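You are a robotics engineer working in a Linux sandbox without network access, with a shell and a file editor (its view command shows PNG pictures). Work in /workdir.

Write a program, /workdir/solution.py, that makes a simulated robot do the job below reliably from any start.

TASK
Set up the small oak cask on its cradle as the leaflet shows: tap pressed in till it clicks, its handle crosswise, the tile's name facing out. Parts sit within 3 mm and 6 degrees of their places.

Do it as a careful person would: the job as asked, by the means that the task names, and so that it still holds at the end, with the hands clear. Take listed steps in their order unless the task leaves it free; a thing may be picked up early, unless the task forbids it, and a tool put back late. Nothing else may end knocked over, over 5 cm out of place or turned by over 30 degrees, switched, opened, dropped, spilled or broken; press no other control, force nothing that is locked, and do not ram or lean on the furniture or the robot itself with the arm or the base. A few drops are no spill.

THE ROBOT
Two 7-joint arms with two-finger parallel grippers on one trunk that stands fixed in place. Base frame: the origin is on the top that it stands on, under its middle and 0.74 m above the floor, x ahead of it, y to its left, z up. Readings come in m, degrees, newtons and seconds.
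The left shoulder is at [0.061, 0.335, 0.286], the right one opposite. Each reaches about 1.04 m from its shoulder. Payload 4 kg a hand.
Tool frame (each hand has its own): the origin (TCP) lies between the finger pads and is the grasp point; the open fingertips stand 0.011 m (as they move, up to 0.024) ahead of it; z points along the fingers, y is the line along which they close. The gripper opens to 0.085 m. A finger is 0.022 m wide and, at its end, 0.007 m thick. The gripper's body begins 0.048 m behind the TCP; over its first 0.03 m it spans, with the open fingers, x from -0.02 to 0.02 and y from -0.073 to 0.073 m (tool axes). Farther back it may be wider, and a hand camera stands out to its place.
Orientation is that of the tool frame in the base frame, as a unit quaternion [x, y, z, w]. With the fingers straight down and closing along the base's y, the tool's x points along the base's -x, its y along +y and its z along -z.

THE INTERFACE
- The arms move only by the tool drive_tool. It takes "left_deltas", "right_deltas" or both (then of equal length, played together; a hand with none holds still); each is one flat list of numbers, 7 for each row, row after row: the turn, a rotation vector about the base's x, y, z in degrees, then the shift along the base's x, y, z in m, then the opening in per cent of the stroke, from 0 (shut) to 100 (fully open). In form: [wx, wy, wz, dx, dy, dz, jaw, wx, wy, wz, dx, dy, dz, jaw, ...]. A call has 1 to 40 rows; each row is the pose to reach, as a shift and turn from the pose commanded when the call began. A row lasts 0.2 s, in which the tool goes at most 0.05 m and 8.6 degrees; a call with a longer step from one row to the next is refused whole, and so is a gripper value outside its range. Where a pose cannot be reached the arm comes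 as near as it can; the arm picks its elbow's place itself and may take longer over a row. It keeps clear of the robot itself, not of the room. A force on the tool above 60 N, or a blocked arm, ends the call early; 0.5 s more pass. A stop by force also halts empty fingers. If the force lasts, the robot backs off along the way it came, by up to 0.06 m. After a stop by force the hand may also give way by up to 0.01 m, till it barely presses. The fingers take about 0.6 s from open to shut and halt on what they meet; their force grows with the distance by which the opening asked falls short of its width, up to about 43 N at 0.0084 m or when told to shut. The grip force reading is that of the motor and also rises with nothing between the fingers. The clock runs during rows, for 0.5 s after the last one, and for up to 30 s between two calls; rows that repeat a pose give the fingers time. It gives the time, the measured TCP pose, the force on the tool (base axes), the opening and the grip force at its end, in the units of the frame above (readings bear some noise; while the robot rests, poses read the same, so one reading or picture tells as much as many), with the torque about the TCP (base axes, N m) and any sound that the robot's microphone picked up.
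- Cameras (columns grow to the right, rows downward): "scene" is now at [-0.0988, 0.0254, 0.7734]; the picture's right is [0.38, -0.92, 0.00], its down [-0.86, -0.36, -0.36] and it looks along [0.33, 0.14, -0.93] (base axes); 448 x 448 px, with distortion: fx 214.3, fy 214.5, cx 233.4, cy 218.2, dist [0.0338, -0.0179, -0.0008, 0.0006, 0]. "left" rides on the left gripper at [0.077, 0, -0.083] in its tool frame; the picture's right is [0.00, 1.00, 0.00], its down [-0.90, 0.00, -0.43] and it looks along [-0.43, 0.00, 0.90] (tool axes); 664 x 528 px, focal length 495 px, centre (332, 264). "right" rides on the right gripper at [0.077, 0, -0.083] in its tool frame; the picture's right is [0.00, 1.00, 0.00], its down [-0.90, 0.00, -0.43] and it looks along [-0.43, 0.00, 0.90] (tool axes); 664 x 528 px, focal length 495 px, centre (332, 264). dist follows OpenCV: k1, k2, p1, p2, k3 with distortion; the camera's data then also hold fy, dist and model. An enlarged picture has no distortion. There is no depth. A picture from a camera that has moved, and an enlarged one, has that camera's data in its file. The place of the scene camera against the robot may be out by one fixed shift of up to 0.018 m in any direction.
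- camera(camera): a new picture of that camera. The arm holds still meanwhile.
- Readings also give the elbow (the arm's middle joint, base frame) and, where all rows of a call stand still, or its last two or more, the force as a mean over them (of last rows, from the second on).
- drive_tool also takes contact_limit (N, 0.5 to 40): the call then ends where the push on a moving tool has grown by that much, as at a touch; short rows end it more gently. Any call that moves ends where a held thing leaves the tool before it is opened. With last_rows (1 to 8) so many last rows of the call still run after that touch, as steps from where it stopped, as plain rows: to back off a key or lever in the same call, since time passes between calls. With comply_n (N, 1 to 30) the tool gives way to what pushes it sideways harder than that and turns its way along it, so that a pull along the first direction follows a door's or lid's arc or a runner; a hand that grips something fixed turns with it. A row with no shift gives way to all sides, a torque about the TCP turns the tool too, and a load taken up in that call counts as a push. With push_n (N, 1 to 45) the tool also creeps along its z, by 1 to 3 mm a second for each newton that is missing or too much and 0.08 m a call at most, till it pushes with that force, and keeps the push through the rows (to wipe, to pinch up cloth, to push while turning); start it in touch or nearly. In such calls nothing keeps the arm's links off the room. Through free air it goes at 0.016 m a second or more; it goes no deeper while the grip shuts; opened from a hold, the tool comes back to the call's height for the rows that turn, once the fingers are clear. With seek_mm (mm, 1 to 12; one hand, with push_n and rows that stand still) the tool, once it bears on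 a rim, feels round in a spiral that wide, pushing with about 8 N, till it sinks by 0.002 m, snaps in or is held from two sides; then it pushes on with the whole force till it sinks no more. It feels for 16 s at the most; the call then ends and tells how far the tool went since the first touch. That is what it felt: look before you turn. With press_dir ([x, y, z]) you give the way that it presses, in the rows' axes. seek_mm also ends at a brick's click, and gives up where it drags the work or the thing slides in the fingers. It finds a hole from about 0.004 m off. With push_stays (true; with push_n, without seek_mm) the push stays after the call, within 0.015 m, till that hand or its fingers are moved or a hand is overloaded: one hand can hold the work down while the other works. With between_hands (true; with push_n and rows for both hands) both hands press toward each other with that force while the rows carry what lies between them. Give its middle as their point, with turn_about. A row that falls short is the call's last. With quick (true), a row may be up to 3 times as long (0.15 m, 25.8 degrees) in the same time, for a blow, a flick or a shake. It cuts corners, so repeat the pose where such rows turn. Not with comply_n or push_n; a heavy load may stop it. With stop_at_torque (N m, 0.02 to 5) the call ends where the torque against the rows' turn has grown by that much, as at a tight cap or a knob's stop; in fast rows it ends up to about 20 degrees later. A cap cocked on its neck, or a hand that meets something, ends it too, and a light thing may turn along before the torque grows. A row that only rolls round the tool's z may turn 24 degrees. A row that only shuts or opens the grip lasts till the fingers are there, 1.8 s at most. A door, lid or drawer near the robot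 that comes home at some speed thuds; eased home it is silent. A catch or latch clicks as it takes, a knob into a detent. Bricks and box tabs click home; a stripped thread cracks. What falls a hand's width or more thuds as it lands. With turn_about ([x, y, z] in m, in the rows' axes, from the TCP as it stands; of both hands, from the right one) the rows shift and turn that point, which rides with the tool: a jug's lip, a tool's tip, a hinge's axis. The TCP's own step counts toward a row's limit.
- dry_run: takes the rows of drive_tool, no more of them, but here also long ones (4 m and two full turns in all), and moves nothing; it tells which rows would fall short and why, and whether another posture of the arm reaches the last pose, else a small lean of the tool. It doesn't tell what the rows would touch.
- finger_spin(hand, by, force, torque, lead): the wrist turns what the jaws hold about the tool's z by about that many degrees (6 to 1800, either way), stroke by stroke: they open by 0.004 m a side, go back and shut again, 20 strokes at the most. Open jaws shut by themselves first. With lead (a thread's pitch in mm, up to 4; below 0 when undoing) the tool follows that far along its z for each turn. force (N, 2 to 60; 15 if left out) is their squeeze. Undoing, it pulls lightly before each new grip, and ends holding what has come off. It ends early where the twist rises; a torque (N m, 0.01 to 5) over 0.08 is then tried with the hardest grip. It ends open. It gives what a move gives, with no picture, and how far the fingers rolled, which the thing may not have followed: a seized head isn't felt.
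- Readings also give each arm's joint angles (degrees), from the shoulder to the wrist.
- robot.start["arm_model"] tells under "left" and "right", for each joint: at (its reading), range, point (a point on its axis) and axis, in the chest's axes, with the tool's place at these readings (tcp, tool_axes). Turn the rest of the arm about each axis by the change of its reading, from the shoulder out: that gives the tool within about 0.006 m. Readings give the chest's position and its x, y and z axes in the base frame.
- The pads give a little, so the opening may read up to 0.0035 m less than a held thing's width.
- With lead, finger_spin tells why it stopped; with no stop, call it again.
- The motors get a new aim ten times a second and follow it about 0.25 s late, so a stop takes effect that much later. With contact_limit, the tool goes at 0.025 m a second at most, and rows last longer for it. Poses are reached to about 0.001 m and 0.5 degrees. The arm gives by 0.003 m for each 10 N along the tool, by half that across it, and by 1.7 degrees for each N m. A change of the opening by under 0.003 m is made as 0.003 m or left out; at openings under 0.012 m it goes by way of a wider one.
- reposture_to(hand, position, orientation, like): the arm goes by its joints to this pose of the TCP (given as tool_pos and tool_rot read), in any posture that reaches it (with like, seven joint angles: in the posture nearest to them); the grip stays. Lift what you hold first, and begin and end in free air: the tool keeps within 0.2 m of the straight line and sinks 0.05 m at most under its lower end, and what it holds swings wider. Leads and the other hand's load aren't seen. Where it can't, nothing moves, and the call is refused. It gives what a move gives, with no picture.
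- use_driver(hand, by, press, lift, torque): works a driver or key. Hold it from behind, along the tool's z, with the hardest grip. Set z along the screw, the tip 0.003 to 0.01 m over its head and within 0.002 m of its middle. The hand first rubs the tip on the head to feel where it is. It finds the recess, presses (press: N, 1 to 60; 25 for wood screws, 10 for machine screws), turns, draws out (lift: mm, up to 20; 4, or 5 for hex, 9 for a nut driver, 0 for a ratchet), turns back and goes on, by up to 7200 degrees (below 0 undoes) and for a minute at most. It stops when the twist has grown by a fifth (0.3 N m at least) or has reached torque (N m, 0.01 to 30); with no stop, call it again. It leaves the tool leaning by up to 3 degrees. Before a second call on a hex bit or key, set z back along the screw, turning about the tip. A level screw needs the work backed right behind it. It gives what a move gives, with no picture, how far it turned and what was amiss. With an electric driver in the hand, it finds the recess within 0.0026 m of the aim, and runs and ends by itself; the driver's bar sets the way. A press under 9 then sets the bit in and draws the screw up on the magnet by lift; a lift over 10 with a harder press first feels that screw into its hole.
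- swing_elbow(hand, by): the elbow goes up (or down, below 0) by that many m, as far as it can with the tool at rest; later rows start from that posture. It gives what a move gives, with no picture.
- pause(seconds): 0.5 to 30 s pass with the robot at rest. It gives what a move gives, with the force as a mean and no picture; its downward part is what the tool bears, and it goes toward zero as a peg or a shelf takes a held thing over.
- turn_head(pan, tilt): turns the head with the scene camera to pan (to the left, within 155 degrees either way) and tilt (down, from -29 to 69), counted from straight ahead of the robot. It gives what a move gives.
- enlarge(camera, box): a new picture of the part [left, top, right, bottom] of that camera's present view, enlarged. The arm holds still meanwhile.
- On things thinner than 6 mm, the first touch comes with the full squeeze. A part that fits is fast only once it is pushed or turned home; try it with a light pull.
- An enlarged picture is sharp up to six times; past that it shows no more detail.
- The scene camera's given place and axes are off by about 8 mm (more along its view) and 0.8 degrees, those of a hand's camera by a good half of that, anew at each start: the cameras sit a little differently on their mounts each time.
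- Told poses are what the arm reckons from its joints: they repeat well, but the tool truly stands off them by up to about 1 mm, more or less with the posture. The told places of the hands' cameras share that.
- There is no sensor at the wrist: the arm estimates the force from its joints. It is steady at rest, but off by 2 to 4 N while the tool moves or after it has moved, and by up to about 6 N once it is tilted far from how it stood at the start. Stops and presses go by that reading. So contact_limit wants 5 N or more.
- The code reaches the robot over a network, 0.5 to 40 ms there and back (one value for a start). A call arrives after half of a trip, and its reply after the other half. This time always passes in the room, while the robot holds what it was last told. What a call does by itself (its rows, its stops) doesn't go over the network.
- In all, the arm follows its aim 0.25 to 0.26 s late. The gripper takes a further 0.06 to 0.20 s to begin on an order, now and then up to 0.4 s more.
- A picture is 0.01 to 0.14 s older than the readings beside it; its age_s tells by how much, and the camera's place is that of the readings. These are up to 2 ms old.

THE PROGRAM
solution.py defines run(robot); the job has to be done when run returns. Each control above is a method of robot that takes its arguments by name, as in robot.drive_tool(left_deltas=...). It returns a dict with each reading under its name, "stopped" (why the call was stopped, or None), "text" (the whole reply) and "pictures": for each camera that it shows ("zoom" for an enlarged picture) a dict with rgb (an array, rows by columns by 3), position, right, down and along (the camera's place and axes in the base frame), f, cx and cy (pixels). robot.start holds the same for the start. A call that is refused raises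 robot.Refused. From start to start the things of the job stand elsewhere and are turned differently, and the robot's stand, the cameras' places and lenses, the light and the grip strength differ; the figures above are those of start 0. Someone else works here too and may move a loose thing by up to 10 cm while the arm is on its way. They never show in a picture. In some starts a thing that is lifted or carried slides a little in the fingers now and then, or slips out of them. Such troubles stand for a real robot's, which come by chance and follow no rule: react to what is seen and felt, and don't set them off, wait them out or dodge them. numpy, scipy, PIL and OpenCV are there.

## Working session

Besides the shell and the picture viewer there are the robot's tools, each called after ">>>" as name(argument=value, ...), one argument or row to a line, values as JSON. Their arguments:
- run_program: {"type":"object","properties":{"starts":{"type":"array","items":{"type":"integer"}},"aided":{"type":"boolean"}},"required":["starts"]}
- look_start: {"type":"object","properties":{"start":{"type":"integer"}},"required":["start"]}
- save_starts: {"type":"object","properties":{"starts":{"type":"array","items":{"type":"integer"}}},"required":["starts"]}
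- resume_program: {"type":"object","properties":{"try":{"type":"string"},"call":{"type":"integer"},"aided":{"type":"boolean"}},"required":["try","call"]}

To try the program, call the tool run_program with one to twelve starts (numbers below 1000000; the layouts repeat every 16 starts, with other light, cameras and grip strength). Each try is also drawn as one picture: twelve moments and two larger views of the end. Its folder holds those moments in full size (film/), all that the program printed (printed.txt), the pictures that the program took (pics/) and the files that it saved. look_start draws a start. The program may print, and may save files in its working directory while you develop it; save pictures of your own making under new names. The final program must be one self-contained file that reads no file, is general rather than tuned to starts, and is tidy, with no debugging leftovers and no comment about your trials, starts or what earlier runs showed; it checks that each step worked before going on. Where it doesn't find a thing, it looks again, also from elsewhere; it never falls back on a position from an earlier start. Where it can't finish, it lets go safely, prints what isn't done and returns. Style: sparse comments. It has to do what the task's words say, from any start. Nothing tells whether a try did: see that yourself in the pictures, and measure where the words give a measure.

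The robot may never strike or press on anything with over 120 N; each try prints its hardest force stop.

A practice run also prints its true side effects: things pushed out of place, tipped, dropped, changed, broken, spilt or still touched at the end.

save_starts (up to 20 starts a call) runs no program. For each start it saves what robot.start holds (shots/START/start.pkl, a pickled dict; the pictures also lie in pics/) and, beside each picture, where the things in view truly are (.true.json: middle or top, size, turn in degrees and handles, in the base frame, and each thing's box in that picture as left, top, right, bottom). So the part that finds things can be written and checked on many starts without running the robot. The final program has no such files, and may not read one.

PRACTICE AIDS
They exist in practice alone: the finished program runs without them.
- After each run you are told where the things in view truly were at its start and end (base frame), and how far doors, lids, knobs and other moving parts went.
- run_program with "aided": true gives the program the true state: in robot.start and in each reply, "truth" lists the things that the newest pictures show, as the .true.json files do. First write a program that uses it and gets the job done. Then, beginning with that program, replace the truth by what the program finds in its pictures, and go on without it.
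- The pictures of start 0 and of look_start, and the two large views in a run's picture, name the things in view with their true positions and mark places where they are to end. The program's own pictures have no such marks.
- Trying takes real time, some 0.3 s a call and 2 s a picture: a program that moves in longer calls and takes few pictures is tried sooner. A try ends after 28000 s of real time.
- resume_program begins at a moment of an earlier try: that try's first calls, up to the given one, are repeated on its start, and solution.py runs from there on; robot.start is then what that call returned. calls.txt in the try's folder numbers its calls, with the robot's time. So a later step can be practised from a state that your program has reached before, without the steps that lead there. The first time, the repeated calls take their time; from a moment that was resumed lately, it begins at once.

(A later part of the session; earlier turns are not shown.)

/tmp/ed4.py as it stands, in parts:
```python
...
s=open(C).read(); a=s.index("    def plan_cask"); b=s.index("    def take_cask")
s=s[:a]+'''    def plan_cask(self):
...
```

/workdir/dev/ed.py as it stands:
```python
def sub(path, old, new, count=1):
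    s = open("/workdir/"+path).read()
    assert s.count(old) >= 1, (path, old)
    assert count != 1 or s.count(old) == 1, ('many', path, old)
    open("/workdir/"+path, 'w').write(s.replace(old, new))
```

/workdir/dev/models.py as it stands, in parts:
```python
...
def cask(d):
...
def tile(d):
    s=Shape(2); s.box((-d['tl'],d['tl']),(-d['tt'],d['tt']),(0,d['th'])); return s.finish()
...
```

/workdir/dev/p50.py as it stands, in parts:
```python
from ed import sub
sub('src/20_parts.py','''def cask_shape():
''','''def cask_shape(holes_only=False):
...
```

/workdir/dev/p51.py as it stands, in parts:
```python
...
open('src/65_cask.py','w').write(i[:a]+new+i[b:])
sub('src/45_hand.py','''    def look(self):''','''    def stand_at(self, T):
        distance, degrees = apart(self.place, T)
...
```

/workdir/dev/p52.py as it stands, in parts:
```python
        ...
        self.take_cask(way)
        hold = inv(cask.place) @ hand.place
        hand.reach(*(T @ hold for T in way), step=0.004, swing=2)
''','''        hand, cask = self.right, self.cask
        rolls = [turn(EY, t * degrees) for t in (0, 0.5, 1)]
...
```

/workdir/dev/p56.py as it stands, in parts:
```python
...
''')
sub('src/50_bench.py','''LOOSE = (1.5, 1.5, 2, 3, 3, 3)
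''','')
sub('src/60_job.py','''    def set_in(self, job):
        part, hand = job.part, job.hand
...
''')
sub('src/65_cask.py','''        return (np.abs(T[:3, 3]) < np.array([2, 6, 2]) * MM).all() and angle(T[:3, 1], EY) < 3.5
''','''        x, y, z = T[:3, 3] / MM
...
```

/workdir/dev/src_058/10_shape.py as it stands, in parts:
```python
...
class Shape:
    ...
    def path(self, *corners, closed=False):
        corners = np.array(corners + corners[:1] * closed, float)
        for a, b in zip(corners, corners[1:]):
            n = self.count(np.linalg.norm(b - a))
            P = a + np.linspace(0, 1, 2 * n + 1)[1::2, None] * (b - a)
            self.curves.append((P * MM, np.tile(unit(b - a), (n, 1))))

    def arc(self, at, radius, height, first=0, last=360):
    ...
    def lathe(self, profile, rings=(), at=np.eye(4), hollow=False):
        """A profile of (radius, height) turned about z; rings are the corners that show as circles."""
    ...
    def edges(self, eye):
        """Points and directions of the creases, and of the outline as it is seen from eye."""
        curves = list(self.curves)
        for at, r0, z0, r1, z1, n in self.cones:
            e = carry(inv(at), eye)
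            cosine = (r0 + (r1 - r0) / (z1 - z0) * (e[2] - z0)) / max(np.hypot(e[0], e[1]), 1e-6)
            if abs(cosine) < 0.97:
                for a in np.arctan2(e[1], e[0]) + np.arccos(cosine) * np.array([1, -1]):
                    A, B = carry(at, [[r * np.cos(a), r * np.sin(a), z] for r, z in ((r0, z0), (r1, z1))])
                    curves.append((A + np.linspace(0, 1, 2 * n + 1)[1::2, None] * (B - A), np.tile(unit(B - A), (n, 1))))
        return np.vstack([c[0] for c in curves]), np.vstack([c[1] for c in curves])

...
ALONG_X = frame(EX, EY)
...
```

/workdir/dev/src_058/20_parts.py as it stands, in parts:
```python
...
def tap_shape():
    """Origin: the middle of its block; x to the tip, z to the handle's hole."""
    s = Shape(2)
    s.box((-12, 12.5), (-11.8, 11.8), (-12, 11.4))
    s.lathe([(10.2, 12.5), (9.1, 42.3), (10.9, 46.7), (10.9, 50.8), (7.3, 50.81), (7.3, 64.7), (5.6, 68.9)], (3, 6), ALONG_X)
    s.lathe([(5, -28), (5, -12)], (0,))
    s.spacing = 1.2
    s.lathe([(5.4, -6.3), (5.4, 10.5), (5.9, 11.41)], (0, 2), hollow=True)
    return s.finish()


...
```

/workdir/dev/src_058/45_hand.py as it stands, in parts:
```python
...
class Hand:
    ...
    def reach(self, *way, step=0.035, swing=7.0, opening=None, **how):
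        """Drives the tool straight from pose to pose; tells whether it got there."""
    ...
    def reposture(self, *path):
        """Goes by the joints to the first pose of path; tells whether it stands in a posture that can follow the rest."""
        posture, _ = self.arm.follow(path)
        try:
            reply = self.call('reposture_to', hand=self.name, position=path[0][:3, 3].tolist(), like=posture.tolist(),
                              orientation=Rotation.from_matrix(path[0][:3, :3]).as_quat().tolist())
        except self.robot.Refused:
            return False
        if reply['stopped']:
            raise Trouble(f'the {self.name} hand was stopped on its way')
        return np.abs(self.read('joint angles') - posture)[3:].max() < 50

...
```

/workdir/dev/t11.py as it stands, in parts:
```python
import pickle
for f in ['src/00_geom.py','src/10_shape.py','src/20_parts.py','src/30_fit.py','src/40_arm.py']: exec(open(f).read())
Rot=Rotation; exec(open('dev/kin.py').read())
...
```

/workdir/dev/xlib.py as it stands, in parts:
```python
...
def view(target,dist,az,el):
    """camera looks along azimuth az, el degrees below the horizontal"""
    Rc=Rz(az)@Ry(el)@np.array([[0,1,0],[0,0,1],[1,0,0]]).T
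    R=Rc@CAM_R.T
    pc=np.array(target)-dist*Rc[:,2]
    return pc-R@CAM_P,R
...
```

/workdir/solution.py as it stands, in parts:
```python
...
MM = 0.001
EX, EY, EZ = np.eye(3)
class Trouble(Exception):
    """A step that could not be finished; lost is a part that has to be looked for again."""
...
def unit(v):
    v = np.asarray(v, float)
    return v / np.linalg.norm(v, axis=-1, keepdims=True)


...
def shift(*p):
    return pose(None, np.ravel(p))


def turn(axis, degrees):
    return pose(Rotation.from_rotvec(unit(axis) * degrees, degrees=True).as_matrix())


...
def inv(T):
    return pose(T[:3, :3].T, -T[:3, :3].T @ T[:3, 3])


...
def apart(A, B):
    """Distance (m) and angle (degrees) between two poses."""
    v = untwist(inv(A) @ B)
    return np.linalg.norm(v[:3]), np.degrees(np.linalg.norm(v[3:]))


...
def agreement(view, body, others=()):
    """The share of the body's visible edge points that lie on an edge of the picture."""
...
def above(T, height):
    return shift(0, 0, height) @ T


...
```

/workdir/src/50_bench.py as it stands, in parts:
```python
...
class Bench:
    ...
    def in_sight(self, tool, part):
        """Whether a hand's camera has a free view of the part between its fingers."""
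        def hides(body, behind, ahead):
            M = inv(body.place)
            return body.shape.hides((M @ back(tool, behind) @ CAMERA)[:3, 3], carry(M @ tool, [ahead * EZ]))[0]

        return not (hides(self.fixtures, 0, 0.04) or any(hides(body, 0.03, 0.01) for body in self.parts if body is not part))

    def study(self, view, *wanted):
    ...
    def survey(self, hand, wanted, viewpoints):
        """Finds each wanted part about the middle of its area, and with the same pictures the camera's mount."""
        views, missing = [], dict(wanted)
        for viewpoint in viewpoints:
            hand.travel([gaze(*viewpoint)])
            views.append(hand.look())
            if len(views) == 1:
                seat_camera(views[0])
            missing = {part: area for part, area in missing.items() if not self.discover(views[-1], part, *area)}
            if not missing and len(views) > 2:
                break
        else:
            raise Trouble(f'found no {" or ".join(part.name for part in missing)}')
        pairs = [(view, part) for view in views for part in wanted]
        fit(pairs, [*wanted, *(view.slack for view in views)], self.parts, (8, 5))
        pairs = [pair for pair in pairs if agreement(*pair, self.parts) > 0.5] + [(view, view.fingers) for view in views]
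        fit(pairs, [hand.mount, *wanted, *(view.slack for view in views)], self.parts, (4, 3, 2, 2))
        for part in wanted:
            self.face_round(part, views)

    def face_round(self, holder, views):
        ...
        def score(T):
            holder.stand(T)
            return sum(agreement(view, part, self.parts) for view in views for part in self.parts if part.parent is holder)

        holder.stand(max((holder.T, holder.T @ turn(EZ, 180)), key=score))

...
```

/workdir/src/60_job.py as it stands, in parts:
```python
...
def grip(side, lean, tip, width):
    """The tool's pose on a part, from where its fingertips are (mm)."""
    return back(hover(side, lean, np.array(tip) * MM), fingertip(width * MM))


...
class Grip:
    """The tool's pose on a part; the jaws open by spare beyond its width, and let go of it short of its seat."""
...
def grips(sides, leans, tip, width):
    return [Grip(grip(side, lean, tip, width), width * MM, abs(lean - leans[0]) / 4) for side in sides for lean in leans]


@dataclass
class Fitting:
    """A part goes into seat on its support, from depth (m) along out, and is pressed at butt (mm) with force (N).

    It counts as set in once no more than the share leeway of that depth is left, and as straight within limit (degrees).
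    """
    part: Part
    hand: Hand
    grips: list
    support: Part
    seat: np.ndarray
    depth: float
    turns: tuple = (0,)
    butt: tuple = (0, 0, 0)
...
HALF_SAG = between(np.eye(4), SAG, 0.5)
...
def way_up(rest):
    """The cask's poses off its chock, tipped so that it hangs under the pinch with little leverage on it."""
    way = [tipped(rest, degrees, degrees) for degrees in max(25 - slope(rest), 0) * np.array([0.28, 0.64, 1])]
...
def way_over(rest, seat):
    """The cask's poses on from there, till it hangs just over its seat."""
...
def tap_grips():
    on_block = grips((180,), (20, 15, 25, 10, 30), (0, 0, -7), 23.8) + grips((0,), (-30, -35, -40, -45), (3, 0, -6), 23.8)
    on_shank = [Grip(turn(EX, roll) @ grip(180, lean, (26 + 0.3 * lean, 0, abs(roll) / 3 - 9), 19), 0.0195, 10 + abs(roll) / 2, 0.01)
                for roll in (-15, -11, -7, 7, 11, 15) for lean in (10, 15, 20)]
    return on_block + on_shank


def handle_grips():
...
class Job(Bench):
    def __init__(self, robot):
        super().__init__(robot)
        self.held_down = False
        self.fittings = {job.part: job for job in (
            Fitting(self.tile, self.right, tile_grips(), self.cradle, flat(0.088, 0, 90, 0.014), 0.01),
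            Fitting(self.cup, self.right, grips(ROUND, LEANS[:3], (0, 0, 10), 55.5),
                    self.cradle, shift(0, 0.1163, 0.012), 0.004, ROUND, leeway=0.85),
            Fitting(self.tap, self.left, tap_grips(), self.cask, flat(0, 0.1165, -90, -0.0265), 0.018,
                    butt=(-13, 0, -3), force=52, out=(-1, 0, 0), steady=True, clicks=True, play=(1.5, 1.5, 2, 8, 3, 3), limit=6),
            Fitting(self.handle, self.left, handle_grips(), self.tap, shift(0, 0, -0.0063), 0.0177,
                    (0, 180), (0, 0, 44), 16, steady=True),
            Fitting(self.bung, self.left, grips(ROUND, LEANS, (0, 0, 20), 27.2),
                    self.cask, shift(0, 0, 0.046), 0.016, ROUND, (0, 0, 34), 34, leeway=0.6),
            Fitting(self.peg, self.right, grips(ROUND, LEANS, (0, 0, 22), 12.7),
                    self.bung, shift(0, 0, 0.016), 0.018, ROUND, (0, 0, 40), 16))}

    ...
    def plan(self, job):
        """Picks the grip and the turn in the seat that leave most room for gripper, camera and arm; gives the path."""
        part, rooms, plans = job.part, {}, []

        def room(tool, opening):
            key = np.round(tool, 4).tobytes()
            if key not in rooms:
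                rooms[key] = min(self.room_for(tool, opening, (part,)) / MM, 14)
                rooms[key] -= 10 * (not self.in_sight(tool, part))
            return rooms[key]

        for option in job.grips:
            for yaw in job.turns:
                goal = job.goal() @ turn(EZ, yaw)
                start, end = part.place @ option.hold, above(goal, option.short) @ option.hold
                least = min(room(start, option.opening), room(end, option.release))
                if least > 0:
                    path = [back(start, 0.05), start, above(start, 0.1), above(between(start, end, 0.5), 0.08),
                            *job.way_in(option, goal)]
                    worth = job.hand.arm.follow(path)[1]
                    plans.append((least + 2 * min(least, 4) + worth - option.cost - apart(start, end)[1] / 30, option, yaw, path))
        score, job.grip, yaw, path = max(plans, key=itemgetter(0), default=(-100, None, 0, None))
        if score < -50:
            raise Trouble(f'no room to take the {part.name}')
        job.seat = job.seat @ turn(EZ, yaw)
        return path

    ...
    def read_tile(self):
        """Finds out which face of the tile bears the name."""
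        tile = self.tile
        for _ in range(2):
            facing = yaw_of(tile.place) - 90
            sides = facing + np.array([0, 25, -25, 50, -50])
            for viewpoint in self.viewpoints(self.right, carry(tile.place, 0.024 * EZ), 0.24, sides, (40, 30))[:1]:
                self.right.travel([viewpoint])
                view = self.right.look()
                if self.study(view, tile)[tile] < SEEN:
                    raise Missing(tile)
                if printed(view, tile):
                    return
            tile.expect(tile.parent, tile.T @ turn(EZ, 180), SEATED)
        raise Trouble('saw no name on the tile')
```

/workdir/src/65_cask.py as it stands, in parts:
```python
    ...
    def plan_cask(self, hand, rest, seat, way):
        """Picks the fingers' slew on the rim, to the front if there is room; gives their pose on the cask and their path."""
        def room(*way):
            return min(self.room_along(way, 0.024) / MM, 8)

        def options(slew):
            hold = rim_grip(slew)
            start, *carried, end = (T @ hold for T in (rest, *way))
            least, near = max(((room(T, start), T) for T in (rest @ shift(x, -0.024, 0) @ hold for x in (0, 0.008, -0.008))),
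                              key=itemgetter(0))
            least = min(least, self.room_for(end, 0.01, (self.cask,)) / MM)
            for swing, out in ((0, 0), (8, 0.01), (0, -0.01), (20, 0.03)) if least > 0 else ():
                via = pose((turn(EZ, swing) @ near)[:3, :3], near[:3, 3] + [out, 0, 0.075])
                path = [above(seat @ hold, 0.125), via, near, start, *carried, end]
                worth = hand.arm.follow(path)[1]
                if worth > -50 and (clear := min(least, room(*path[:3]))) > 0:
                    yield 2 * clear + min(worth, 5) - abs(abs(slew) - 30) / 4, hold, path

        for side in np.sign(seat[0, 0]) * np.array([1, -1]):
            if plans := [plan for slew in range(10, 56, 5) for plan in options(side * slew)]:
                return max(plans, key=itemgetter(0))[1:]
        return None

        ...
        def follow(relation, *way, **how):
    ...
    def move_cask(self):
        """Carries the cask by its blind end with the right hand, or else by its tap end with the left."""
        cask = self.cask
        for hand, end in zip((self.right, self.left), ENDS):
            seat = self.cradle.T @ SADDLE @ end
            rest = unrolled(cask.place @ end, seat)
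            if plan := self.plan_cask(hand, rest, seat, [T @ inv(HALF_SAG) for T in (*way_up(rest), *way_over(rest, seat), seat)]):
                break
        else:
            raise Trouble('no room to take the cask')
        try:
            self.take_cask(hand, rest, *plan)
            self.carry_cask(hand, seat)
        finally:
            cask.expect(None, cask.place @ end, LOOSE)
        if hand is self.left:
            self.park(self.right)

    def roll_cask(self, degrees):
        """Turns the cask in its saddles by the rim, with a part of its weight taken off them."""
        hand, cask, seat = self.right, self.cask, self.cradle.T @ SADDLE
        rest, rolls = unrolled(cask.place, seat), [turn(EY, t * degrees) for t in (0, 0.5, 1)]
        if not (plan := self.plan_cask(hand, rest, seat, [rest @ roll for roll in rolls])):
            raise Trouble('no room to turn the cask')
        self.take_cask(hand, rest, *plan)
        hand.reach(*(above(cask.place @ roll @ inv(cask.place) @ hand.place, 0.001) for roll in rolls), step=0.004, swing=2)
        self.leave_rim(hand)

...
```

```bash
cd /workdir && cat > dev/p57.py <<'E'
from ed import sub
sub('src/10_shape.py','''                    curves.append((A + np.linspace(0, 1, 2 * n + 1)[1::2, None] * (B - A), np.tile(unit(B - A), (n, 1))))
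''','''                    curves.append((np.linspace(A, B, 2 * n + 1)[1::2], np.tile(unit(B - A), (n, 1))))
''')
sub('src/10_shape.py','''            P = a + np.linspace(0, 1, 2 * n + 1)[1::2, None] * (b - a)
            self.curves.append((P * MM, np.tile(unit(b - a), (n, 1))))
''','''            self.curves.append((np.linspace(a, b, 2 * n + 1)[1::2] * MM, np.tile(unit(b - a), (n, 1))))
''')
sub('src/20_parts.py','''    s.lathe([(10.2, 12.5), (9.1, 42.3), (10.9, 46.7), (10.9, 50.8), (7.3, 50.81), (7.3, 64.7), (5.6, 68.9)], (3, 6), ALONG_X)
''','''    shank = [(10.2, 12.5), (9.1, 42.3), (10.9, 46.7), (10.9, 50.8), (7.3, 50.81), (7.3, 64.7), (5.6, 68.9)]
    s.lathe(shank, (3, 6), ALONG_X)
''')
sub('src/45_hand.py','''Goes by the joints to the first pose of path; tells whether it stands in a posture that can follow the rest.''','''Goes by the joints to the first pose of path; tells whether its posture can follow the rest.''')
sub('src/50_bench.py','''        return not (hides(self.fixtures, 0, 0.04) or any(hides(body, 0.03, 0.01) for body in self.parts if body is not part))
''','''        others = (body for body in self.parts if body is not part)
        return not (hides(self.fixtures, 0, 0.04) or any(hides(body, 0.03, 0.01) for body in others))
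''')
sub('src/50_bench.py','''        pairs = [pair for pair in pairs if agreement(*pair, self.parts) > 0.5] + [(view, view.fingers) for view in views]
''','''        pairs = [pair for pair in pairs if agreement(*pair, self.parts) > 0.5]
        pairs += [(view, view.fingers) for view in views]
''')
sub('src/50_bench.py','''            return sum(agreement(view, part, self.parts) for view in views for part in self.parts if part.parent is holder)

''','''            return sum(agreement(view, part, self.parts) for view in views for part in contents)

        contents = [part for part in self.parts if part.parent is holder]
''')
sub('src/60_job.py','''    return [Grip(grip(side, lean, tip, width), width * MM, abs(lean - leans[0]) / 4) for side in sides for lean in leans]
''','''    return [Grip(grip(side, lean, tip, width), width * MM, abs(lean - leans[0]) / 4)
            for side in sides for lean in leans]
''')
sub('src/60_job.py','''    It counts as set in once no more than the share leeway of that depth is left, and as straight within limit (degrees).
''','''    It is set in once no more than the share leeway of that depth is left, and straight within limit (degrees).
''')
sub('src/60_job.py','''    on_block = grips((180,), (20, 15, 25, 10, 30), (0, 0, -7), 23.8) + grips((0,), (-30, -35, -40, -45), (3, 0, -6), 23.8)
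    on_shank = [Grip(turn(EX, roll) @ grip(180, lean, (26 + 0.3 * lean, 0, abs(roll) / 3 - 9), 19), 0.0195, 10 + abs(roll) / 2, 0.01)
                for roll in (-15, -11, -7, 7, 11, 15) for lean in (10, 15, 20)]
''','''    on_block = grips((180,), (20, 15, 25, 10, 30), (0, 0, -7), 23.8)
    on_block += grips((0,), (-30, -35, -40, -45), (3, 0, -6), 23.8)
    on_shank = [Grip(turn(EX, roll) @ grip(180, lean, (26 + 0.3 * lean, 0, abs(roll) / 3 - 9), 19),
                     0.0195, 10 + abs(roll) / 2, 0.01)
                for roll in (-15, -11, -7, 7, 11, 15) for lean in (10, 15, 20)]
''')
sub('src/60_job.py','''                    butt=(-13, 0, -3), force=52, out=(-1, 0, 0), steady=True, clicks=True, play=(1.5, 1.5, 2, 8, 3, 3), limit=6),
''','''                    butt=(-13, 0, -3), force=52, out=(-1, 0, 0), steady=True, clicks=True,
                    play=(1.5, 1.5, 2, 8, 3, 3), limit=6),
''')
sub('src/60_job.py','''                    worth = job.hand.arm.follow(path)[1]
                    plans.append((least + 2 * min(least, 4) + worth - option.cost - apart(start, end)[1] / 30, option, yaw, path))
''','''                    worth = job.hand.arm.follow(path)[1] - option.cost - apart(start, end)[1] / 30
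                    plans.append((least + 2 * min(least, 4) + worth, option, yaw, path))
''')
sub('src/60_job.py','''        raise Trouble('saw no name on the tile')


''','''        raise Trouble('saw no name on the tile')

''')
sub('src/65_cask.py','''Picks the fingers' slew on the rim, to the front if there is room; gives their pose on the cask and their path.''','''Picks the fingers' slew on the rim, to the front if there is room; gives their pose there and their path.''')
sub('src/65_cask.py','''            least, near = max(((room(T, start), T) for T in (rest @ shift(x, -0.024, 0) @ hold for x in (0, 0.008, -0.008))),
                              key=itemgetter(0))
''','''            approaches = (rest @ shift(x, -0.024, 0) @ hold for x in (0, 0.008, -0.008))
            least, near = max(((room(T, start), T) for T in approaches), key=itemgetter(0))
''')
sub('src/65_cask.py','''            if plan := self.plan_cask(hand, rest, seat, [T @ inv(HALF_SAG) for T in (*way_up(rest), *way_over(rest, seat), seat)]):
''','''            way = [T @ inv(HALF_SAG) for T in (*way_up(rest), *way_over(rest, seat), seat)]
            if plan := self.plan_cask(hand, rest, seat, way):
''')
sub('src/65_cask.py','''        hand.reach(*(above(cask.place @ roll @ inv(cask.place) @ hand.place, 0.001) for roll in rolls), step=0.004, swing=2)
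''','''        hold = inv(cask.place) @ hand.place
        hand.reach(*(above(cask.place @ roll @ hold, 0.001) for roll in rolls), step=0.004, swing=2)
''')
E
PYTHONPATH=dev python3 dev/p57.py && python3 dev/build.py && awk 'length>120' solution.py; grep -n "^    # ---\|^# ---" -B2 solution.py | head -60; python3 dev/build.py dev/hook.py
```

```text
25-
26-
27:# ---------------------------------------------------------------- poses
--
109-
110-
111:# ---------------------------------------------------------------- shapes (sizes in mm)
--
216-
217-
218:# ---------------------------------------------------------------- the parts, as the leaflet draws them
--
339-
340-
341:# ---------------------------------------------------------------- fitting shapes to pictures
--
547-
548-
549:# ---------------------------------------------------------------- finding things
--
689-
690-
691:# ---------------------------------------------------------------- arms
--
920-
921-
922:# ---------------------------------------------------------------- what is on the bench
--
1079-
1080-
1081:# ---------------------------------------------------------------- how each part is held and where it goes
--
1234-
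1235-
1236:# ---------------------------------------------------------------- the job
--
1274-                     (over(0.25, -0.15), 0.5, 90), (over(0.36, 0.05), 0.55, 0)])
1275-
1276:    # ------------------------------------------------------------ small parts
--
1476-        raise Trouble('saw no name on the tile')
1477-
1478:    # ------------------------------------------------------------ the cask
--
1683-        raise Trouble('the cask is off the middle of the cradle')
1684-
1685:    # ------------------------------------------------------------ troublesTraceback (most recent call last):
  File "/workdir/dev/p57.py", line 53, in <module>
    sub('src/60_job.py','''        raise Trouble('saw no name on the tile')
    ~~~^^^^^^^^^^^^^^^^^^^^^^^^^^^^^^^^^^^^^^^^^^^^^^^^^^^^^^^^^^^^^^^^^^^^
    
    
    ...<2 lines>...
    
    
    ''')
    ^^^^
  File "/workdir/dev/ed.py", line 3, in sub
    assert s.count(old) >= 1, (path, old)
           ^^^^^^^^^^^^^^^^^
AssertionError: ('src/60_job.py', "        raise Trouble('saw no name on the tile')\n\n\n")
```

>>> run_program(
  starts=[228,229,230,231,232,233,234,235,236,237,238,239],
)

```text
start 228: the program ran to its end; ended at 441 s after 216 calls; force stops 0; side effects: none; picture: runs/067_start228/film.png
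truly, at the start (base frame, m): cask cradle middle [0.306, 0.202, 0.042], turned 90.0 degrees; name tile middle [0.15, -0.124, 0.034], turned 76.0 degrees; drip cup middle [0.272, -0.001, 0.015], turned 127.0 degrees; small oak cask middle [0.094, 0.163, 0.074], turned -166.0 degrees; tap handle middle [0.284, 0.478, 0.032], turned 107.0 degrees; cask bung middle [0.268, 0.531, 0.031], turned 107.0 degrees; wooden tap middle [0.308, 0.399, 0.028], turned -163.0 degrees; tap holder middle [0.289, 0.459, 0.012], turned 107.0 degrees; tile holder middle [0.157, -0.095, 0.012], turned 76.0 degrees; cask chock middle [0.094, 0.163, 0.02], turned 104.0 degrees
truly, at the end (base frame, m): cask cradle middle [0.306, 0.203, 0.042], turned 90.0 degrees; name tile middle [0.373, 0.17, 0.034], turned 90.0 degrees; drip cup middle [0.285, 0.287, 0.027], turned 127.0 degrees; small oak cask middle [0.284, 0.17, 0.118], turned 180.0 degrees; tap handle middle [0.284, 0.286, 0.108], turned 90.0 degrees; cask bung middle [0.285, 0.17, 0.181], turned 120.0 degrees; vent peg middle [0.285, 0.171, 0.199], turned 56.0 degrees; wooden tap middle [0.285, 0.259, 0.084], turned 180.0 degrees; tap holder middle [0.289, 0.459, 0.012], turned 106.0 degrees; tile holder middle [0.157, -0.095, 0.012], turned 76.0 degrees
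The cask is set up.

start 229: the program ran to its end; ended at 446 s after 207 calls; force stops 0; side effects: none; picture: runs/067_start229/film.png
truly, at the start (base frame, m): cask cradle middle [0.306, 0.153, 0.042], turned 90.0 degrees; name tile middle [0.198, -0.108, 0.034], turned 101.0 degrees; drip cup middle [0.315, -0.133, 0.015], turned 68.0 degrees; small oak cask middle [0.111, 0.157, 0.074], turned 177.0 degrees; tap handle middle [0.253, 0.436, 0.032], turned 119.0 degrees; vent peg middle [0.184, -0.035, 0.033], turned 101.0 degrees; wooden tap middle [0.292, 0.364, 0.028], turned -151.0 degrees; tap holder middle [0.262, 0.418, 0.012], turned 119.0 degrees; tile holder middle [0.192, -0.079, 0.012], turned 101.0 degrees; cask chock middle [0.111, 0.157, 0.02], turned 87.0 degrees
truly, at the end (base frame, m): cask cradle middle [0.306, 0.153, 0.042], turned 90.0 degrees; name tile middle [0.373, 0.12, 0.034], turned 90.0 degrees; drip cup middle [0.285, 0.237, 0.027], turned 66.0 degrees; small oak cask middle [0.285, 0.12, 0.118], turned 180.0 degrees; tap handle middle [0.285, 0.236, 0.108], turned 90.0 degrees; cask bung middle [0.285, 0.12, 0.181], turned 120.0 degrees; vent peg middle [0.186, -0.037, 0.032], turned 89.0 degrees; wooden tap middle [0.285, 0.209, 0.084], turned 180.0 degrees; tap holder middle [0.262, 0.418, 0.012], turned 117.0 degrees; tile holder middle [0.192, -0.079, 0.012], turned 101.0 degrees
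Trying again: the right hand was stopped on its way.
Gave up, since lost the vent peg. Not done: the vent peg, the last check.

start 230: the program ran to its end; ended at 425 s after 217 calls; force stops 0; side effects: none; picture: runs/067_start230/film.png
truly, at the start (base frame, m): cask cradle middle [0.306, 0.152, 0.042], turned 90.0 degrees; name tile middle [0.142, -0.14, 0.034], turned 114.0 degrees; drip cup middle [0.332, -0.048, 0.015], turned 128.0 degrees; small oak cask middle [0.095, 0.15, 0.074], turned -175.0 degrees; tap handle middle [0.257, 0.454, 0.032], turned 61.0 degrees; cask bung middle [0.283, 0.502, 0.031], turned 61.0 degrees; vent peg middle [0.111, -0.072, 0.033], turned 114.0 degrees; wooden tap middle [0.217, 0.382, 0.028], turned 151.0 degrees; tap holder middle [0.247, 0.436, 0.012], turned 61.0 degrees; tile holder middle [0.13, -0.113, 0.012], turned 114.0 degrees; cask chock middle [0.095, 0.15, 0.02], turned 95.0 degrees
truly, at the end (base frame, m): cask cradle middle [0.307, 0.153, 0.042], turned 90.0 degrees; name tile middle [0.374, 0.122, 0.034], turned 90.0 degrees; drip cup middle [0.286, 0.238, 0.027], turned 132.0 degrees; small oak cask middle [0.286, 0.12, 0.118], turned -180.0 degrees; tap handle middle [0.286, 0.236, 0.108], turned 90.0 degrees; cask bung middle [0.286, 0.12, 0.181], turned 60.0 degrees; vent peg middle [0.286, 0.12, 0.199], turned 120.0 degrees; wooden tap middle [0.286, 0.208, 0.084], turned -180.0 degrees; tap holder middle [0.247, 0.436, 0.012], turned 61.0 degrees; tile holder middle [0.13, -0.113, 0.012], turned 114.0 degrees
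The cask is set up.

start 231: the program ran to its end; ended at 431 s after 220 calls; force stops 0; side effects: none; picture: runs/067_start231/film.png
truly, at the start (base frame, m): cask cradle middle [0.256, 0.203, 0.042], turned 90.0 degrees; name tile middle [0.167, -0.083, 0.034], turned 89.0 degrees; drip cup middle [0.304, -0.044, 0.015], turned 69.0 degrees; small oak cask middle [0.053, 0.16, 0.074], turned -159.0 degrees; cask bung middle [0.165, 0.51, 0.031], turned 127.0 degrees; vent peg middle [0.169, -0.008, 0.033], turned 89.0 degrees; wooden tap middle [0.248, 0.401, 0.028], turned -143.0 degrees; tap holder middle [0.21, 0.45, 0.012], turned 127.0 degrees; tile holder middle [0.168, -0.053, 0.012], turned 89.0 degrees
truly, at the end (base frame, m): cask cradle middle [0.256, 0.202, 0.042], turned 90.0 degrees; name tile middle [0.324, 0.17, 0.034], turned 90.0 degrees; drip cup middle [0.235, 0.286, 0.027], turned 70.0 degrees; small oak cask middle [0.236, 0.169, 0.118], turned -180.0 degrees; tap handle middle [0.235, 0.285, 0.108], turned 91.0 degrees; cask bung middle [0.236, 0.169, 0.181], turned 120.0 degrees; vent peg middle [0.236, 0.17, 0.199], turned 90.0 degrees; wooden tap middle [0.235, 0.257, 0.084], turned -180.0 degrees; tap holder middle [0.211, 0.45, 0.012], turned 128.0 degrees; tile holder middle [0.168, -0.053, 0.012], turned 89.0 degrees
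The cask is set up.

start 232: the program ran to its end; ended at 428 s after 218 calls; force stops 0; side effects: none; picture: runs/067_start232/film.png
truly, at the start (base frame, m): cask cradle middle [0.256, 0.103, 0.042], turned 90.0 degrees; name tile middle [0.128, -0.191, 0.034], turned 74.0 degrees; drip cup middle [0.297, -0.136, 0.015], turned 106.0 degrees; small oak cask middle [0.061, 0.172, 0.074], turned -158.0 degrees; tap handle middle [0.274, 0.403, 0.032], turned 128.0 degrees; cask bung middle [0.241, 0.447, 0.031], turned 128.0 degrees; vent peg middle [0.149, -0.119, 0.033], turned 74.0 degrees; wooden tap middle [0.324, 0.338, 0.028], turned -142.0 degrees; tap holder middle [0.286, 0.387, 0.012], turned 128.0 degrees; tile holder middle [0.137, -0.162, 0.012], turned 74.0 degrees
truly, at the end (base frame, m): cask cradle middle [0.256, 0.102, 0.042], turned 90.0 degrees; name tile middle [0.323, 0.07, 0.034], turned 90.0 degrees; drip cup middle [0.236, 0.186, 0.027], turned 106.0 degrees; small oak cask middle [0.235, 0.07, 0.118], turned -180.0 degrees; tap handle middle [0.235, 0.186, 0.108], turned 90.0 degrees; cask bung middle [0.235, 0.069, 0.181], turned 120.0 degrees; vent peg middle [0.235, 0.07, 0.199], turned 60.0 degrees; wooden tap middle [0.235, 0.159, 0.084], turned -180.0 degrees; tap holder middle [0.286, 0.387, 0.012], turned 128.0 degrees; tile holder middle [0.137, -0.162, 0.012], turned 74.0 degrees
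The cask is set up.

start 233: the program ran to its end; ended at 438 s after 222 calls; force stops 0; side effects: none; picture: runs/067_start233/film.png
truly, at the start (base frame, m): cask cradle middle [0.306, 0.152, 0.042], turned 90.0 degrees; name tile middle [0.113, -0.098, 0.034], turned 86.0 degrees; drip cup middle [0.36, -0.033, 0.015], turned 127.0 degrees; small oak cask middle [0.078, 0.157, 0.074], turned -178.0 degrees; tap handle middle [0.3, 0.492, 0.032], turned 115.0 degrees; cask bung middle [0.277, 0.542, 0.031], turned 115.0 degrees; wooden tap middle [0.334, 0.417, 0.028], turned -155.0 degrees; tap holder middle [0.308, 0.474, 0.012], turned 115.0 degrees; tile holder middle [0.115, -0.069, 0.012], turned 86.0 degrees; cask chock middle [0.078, 0.157, 0.02], turned 92.0 degrees
truly, at the end (base frame, m): cask cradle middle [0.306, 0.153, 0.042], turned 90.0 degrees; name tile middle [0.373, 0.121, 0.034], turned 89.0 degrees; drip cup middle [0.285, 0.237, 0.027], turned 129.0 degrees; small oak cask middle [0.285, 0.119, 0.118], turned 180.0 degrees; tap handle middle [0.285, 0.235, 0.107], turned 89.0 degrees; cask bung middle [0.285, 0.119, 0.181], turned 120.0 degrees; vent peg middle [0.285, 0.118, 0.199], turned 90.0 degrees; wooden tap middle [0.285, 0.207, 0.083], turned 180.0 degrees; tap holder middle [0.308, 0.474, 0.012], turned 115.0 degrees; tile holder middle [0.115, -0.069, 0.012], turned 86.0 degrees
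The cask is set up.

start 234: the program ran to its end; ended at 446 s after 209 calls; force stops 0; side effects: none; picture: runs/067_start234/film.png
truly, at the start (base frame, m): cask cradle middle [0.306, 0.153, 0.042], turned 90.0 degrees; name tile middle [0.148, -0.173, 0.034], turned 110.0 degrees; drip cup middle [0.351, -0.119, 0.015], turned 103.0 degrees; small oak cask middle [0.103, 0.151, 0.074], turned -163.0 degrees; tap handle middle [0.262, 0.435, 0.032], turned 125.0 degrees; vent peg middle [0.122, -0.102, 0.033], turned 110.0 degrees; wooden tap middle [0.309, 0.367, 0.028], turned -145.0 degrees; tap holder middle [0.273, 0.418, 0.012], turned 125.0 degrees; tile holder middle [0.137, -0.145, 0.012], turned 110.0 degrees
truly, at the end (base frame, m): cask cradle middle [0.306, 0.153, 0.042], turned 90.0 degrees; name tile middle [0.373, 0.121, 0.034], turned 90.0 degrees; drip cup middle [0.285, 0.237, 0.027], turned 107.0 degrees; small oak cask middle [0.285, 0.12, 0.118], turned 180.0 degrees; tap handle middle [0.285, 0.236, 0.108], turned 90.0 degrees; cask bung middle [0.285, 0.12, 0.181], turned 120.0 degrees; vent peg middle [0.095, -0.257, 0.007], turned -5.0 degrees; wooden tap middle [0.285, 0.209, 0.084], turned 180.0 degrees; tap holder middle [0.274, 0.417, 0.012], turned 123.0 degrees; tile holder middle [0.137, -0.145, 0.012], turned 110.0 degrees
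Trying again: the right hand was stopped on its way.
Gave up, since lost the vent peg. Not done: the vent peg, the last check.

start 235: the program ran to its end; ended at 438 s after 221 calls; force stops 0; side effects: none; picture: runs/067_start235/film.png
truly, at the start (base frame, m): cask cradle middle [0.306, 0.252, 0.042], turned 90.0 degrees; name tile middle [0.136, -0.074, 0.034], turned 96.0 degrees; drip cup middle [0.24, -0.05, 0.015], turned 96.0 degrees; small oak cask middle [0.135, 0.167, 0.074], turned 174.0 degrees; tap handle middle [0.267, 0.602, 0.032], turned 109.0 degrees; cask bung middle [0.25, 0.654, 0.031], turned 109.0 degrees; vent peg middle [0.129, 0.001, 0.033], turned 96.0 degrees; wooden tap middle [0.294, 0.524, 0.028], turned -161.0 degrees; tap holder middle [0.274, 0.583, 0.012], turned 109.0 degrees; tile holder middle [0.133, -0.044, 0.012], turned 96.0 degrees; cask chock middle [0.135, 0.167, 0.02], turned 84.0 degrees
truly, at the end (base frame, m): cask cradle middle [0.306, 0.253, 0.042], turned 90.0 degrees; name tile middle [0.373, 0.22, 0.034], turned 90.0 degrees; drip cup middle [0.286, 0.336, 0.027], turned 91.0 degrees; small oak cask middle [0.285, 0.22, 0.118], turned 180.0 degrees; tap handle middle [0.284, 0.336, 0.108], turned 90.0 degrees; cask bung middle [0.286, 0.22, 0.181], turned 120.0 degrees; vent peg middle [0.286, 0.22, 0.199], turned 93.0 degrees; wooden tap middle [0.286, 0.309, 0.084], turned 180.0 degrees; tap holder middle [0.274, 0.583, 0.012], turned 109.0 degrees; tile holder middle [0.133, -0.044, 0.012], turned 96.0 degrees
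The cask is set up.

start 236: the program ran to its end; ended at 443 s after 222 calls; force stops 0; side effects: none; picture: runs/067_start236/film.png
truly, at the start (base frame, m): cask cradle middle [0.306, 0.152, 0.042], turned 90.0 degrees; name tile middle [0.206, -0.163, 0.034], turned 115.0 degrees; drip cup middle [0.38, -0.083, 0.015], turned 124.0 degrees; small oak cask middle [0.124, 0.184, 0.074], turned 177.0 degrees; tap handle middle [0.273, 0.486, 0.032], turned 59.0 degrees; cask bung middle [0.301, 0.533, 0.031], turned 59.0 degrees; vent peg middle [0.175, -0.095, 0.033], turned 115.0 degrees; wooden tap middle [0.231, 0.415, 0.028], turned 149.0 degrees; tap holder middle [0.263, 0.469, 0.012], turned 59.0 degrees; tile holder middle [0.193, -0.136, 0.012], turned 115.0 degrees
truly, at the end (base frame, m): cask cradle middle [0.306, 0.152, 0.042], turned 90.0 degrees; name tile middle [0.373, 0.12, 0.034], turned 90.0 degrees; drip cup middle [0.286, 0.236, 0.027], turned 124.0 degrees; small oak cask middle [0.285, 0.119, 0.118], turned -180.0 degrees; tap handle middle [0.286, 0.236, 0.108], turned 90.0 degrees; cask bung middle [0.286, 0.119, 0.181], turned 60.0 degrees; vent peg middle [0.286, 0.12, 0.199], turned 120.0 degrees; wooden tap middle [0.285, 0.208, 0.084], turned -180.0 degrees; tap holder middle [0.263, 0.469, 0.012], turned 59.0 degrees; tile holder middle [0.193, -0.136, 0.012], turned 115.0 degrees
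The cask is set up.

start 237: the program ran to its end; ended at 605 s after 284 calls; force stops 0; side effects: none; picture: runs/067_start237/film.png
truly, at the start (base frame, m): cask cradle middle [0.306, 0.152, 0.042], turned 90.0 degrees; name tile middle [0.121, -0.105, 0.034], turned 67.0 degrees; drip cup middle [0.377, -0.095, 0.015], turned 102.0 degrees; small oak cask middle [0.072, 0.163, 0.074], turned -176.0 degrees; tap handle middle [0.283, 0.439, 0.032], turned 95.0 degrees; vent peg middle [0.15, -0.036, 0.033], turned 67.0 degrees; wooden tap middle [0.29, 0.357, 0.028], turned -175.0 degrees; tap holder middle [0.285, 0.419, 0.012], turned 95.0 degrees; tile holder middle [0.132, -0.078, 0.012], turned 67.0 degrees
truly, at the end (base frame, m): cask cradle middle [0.306, 0.153, 0.042], turned 90.0 degrees; name tile middle [0.373, 0.121, 0.034], turned 90.0 degrees; drip cup middle [0.285, 0.238, 0.027], turned 102.0 degrees; small oak cask middle [0.285, 0.119, 0.118], turned -180.0 degrees; tap handle middle [0.285, 0.235, 0.107], turned 90.0 degrees; cask bung middle [0.285, 0.12, 0.181], turned 91.0 degrees; vent peg middle [0.285, 0.12, 0.199], turned 60.0 degrees; wooden tap middle [0.285, 0.207, 0.083], turned -180.0 degrees; tap holder middle [0.285, 0.419, 0.012], turned 95.0 degrees; tile holder middle [0.132, -0.078, 0.012], turned 67.0 degrees
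Trying again: the right hand was stopped on its way.
The cask is set up.

start 238: the program ran to its end; ended at 435 s after 218 calls; force stops 0; side effects: none; picture: runs/067_start238/film.png
truly, at the start (base frame, m): cask cradle middle [0.306, 0.153, 0.042], turned 90.0 degrees; name tile middle [0.106, -0.126, 0.034], turned 84.0 degrees; drip cup middle [0.347, -0.029, 0.015], turned 117.0 degrees; small oak cask middle [0.121, 0.162, 0.074], turned 162.0 degrees; tap handle middle [0.235, 0.466, 0.032], turned 111.0 degrees; wooden tap middle [0.264, 0.389, 0.028], turned -159.0 degrees; tile holder middle [0.109, -0.096, 0.012], turned 84.0 degrees; tap holder middle [0.242, 0.447, 0.012], turned 111.0 degrees; cask chock middle [0.121, 0.162, 0.02], turned 72.0 degrees
truly, at the end (base frame, m): cask cradle middle [0.307, 0.153, 0.042], turned 90.0 degrees; name tile middle [0.374, 0.121, 0.034], turned 90.0 degrees; drip cup middle [0.286, 0.237, 0.027], turned 118.0 degrees; small oak cask middle [0.286, 0.121, 0.118], turned -180.0 degrees; tap handle middle [0.285, 0.237, 0.108], turned 90.0 degrees; cask bung middle [0.286, 0.121, 0.181], turned 107.0 degrees; vent peg middle [0.287, 0.121, 0.199], turned 90.0 degrees; wooden tap middle [0.286, 0.209, 0.084], turned -180.0 degrees; tap holder middle [0.242, 0.446, 0.012], turned 110.0 degrees; tile holder middle [0.109, -0.096, 0.012], turned 84.0 degrees
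The cask is set up.

start 239: the program ran to its end; ended at 471 s after 230 calls; force stops 0; side effects: none; picture: runs/067_start239/film.png
truly, at the start (base frame, m): cask cradle middle [0.306, 0.253, 0.042], turned 90.0 degrees; name tile middle [0.132, -0.07, 0.034], turned 95.0 degrees; drip cup middle [0.225, 0.01, 0.015], turned 67.0 degrees; small oak cask middle [0.11, 0.17, 0.074], turned 158.0 degrees; tap handle middle [0.32, 0.534, 0.032], turned 70.0 degrees; cask bung middle [0.338, 0.586, 0.031], turned 70.0 degrees; vent peg middle [0.125, 0.005, 0.033], turned 95.0 degrees; wooden tap middle [0.291, 0.457, 0.028], turned 160.0 degrees; tap holder middle [0.313, 0.516, 0.012], turned 70.0 degrees; tile holder middle [0.129, -0.04, 0.012], turned 95.0 degrees; cask chock middle [0.11, 0.17, 0.02], turned 68.0 degrees
truly, at the end (base frame, m): cask cradle middle [0.306, 0.253, 0.042], turned 90.0 degrees; name tile middle [0.374, 0.22, 0.034], turned 89.0 degrees; drip cup middle [0.286, 0.337, 0.027], turned 68.0 degrees; small oak cask middle [0.285, 0.221, 0.118], turned -180.0 degrees; tap handle middle [0.285, 0.337, 0.108], turned 90.0 degrees; cask bung middle [0.286, 0.221, 0.181], turned 60.0 degrees; vent peg middle [0.286, 0.221, 0.199], turned 90.0 degrees; wooden tap middle [0.285, 0.31, 0.084], turned -180.0 degrees; tap holder middle [0.313, 0.516, 0.012], turned 70.0 degrees; tile holder middle [0.129, -0.04, 0.012], turned 95.0 degrees
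Trying again: the vent peg is not where it was expected.
The cask is set up.
```

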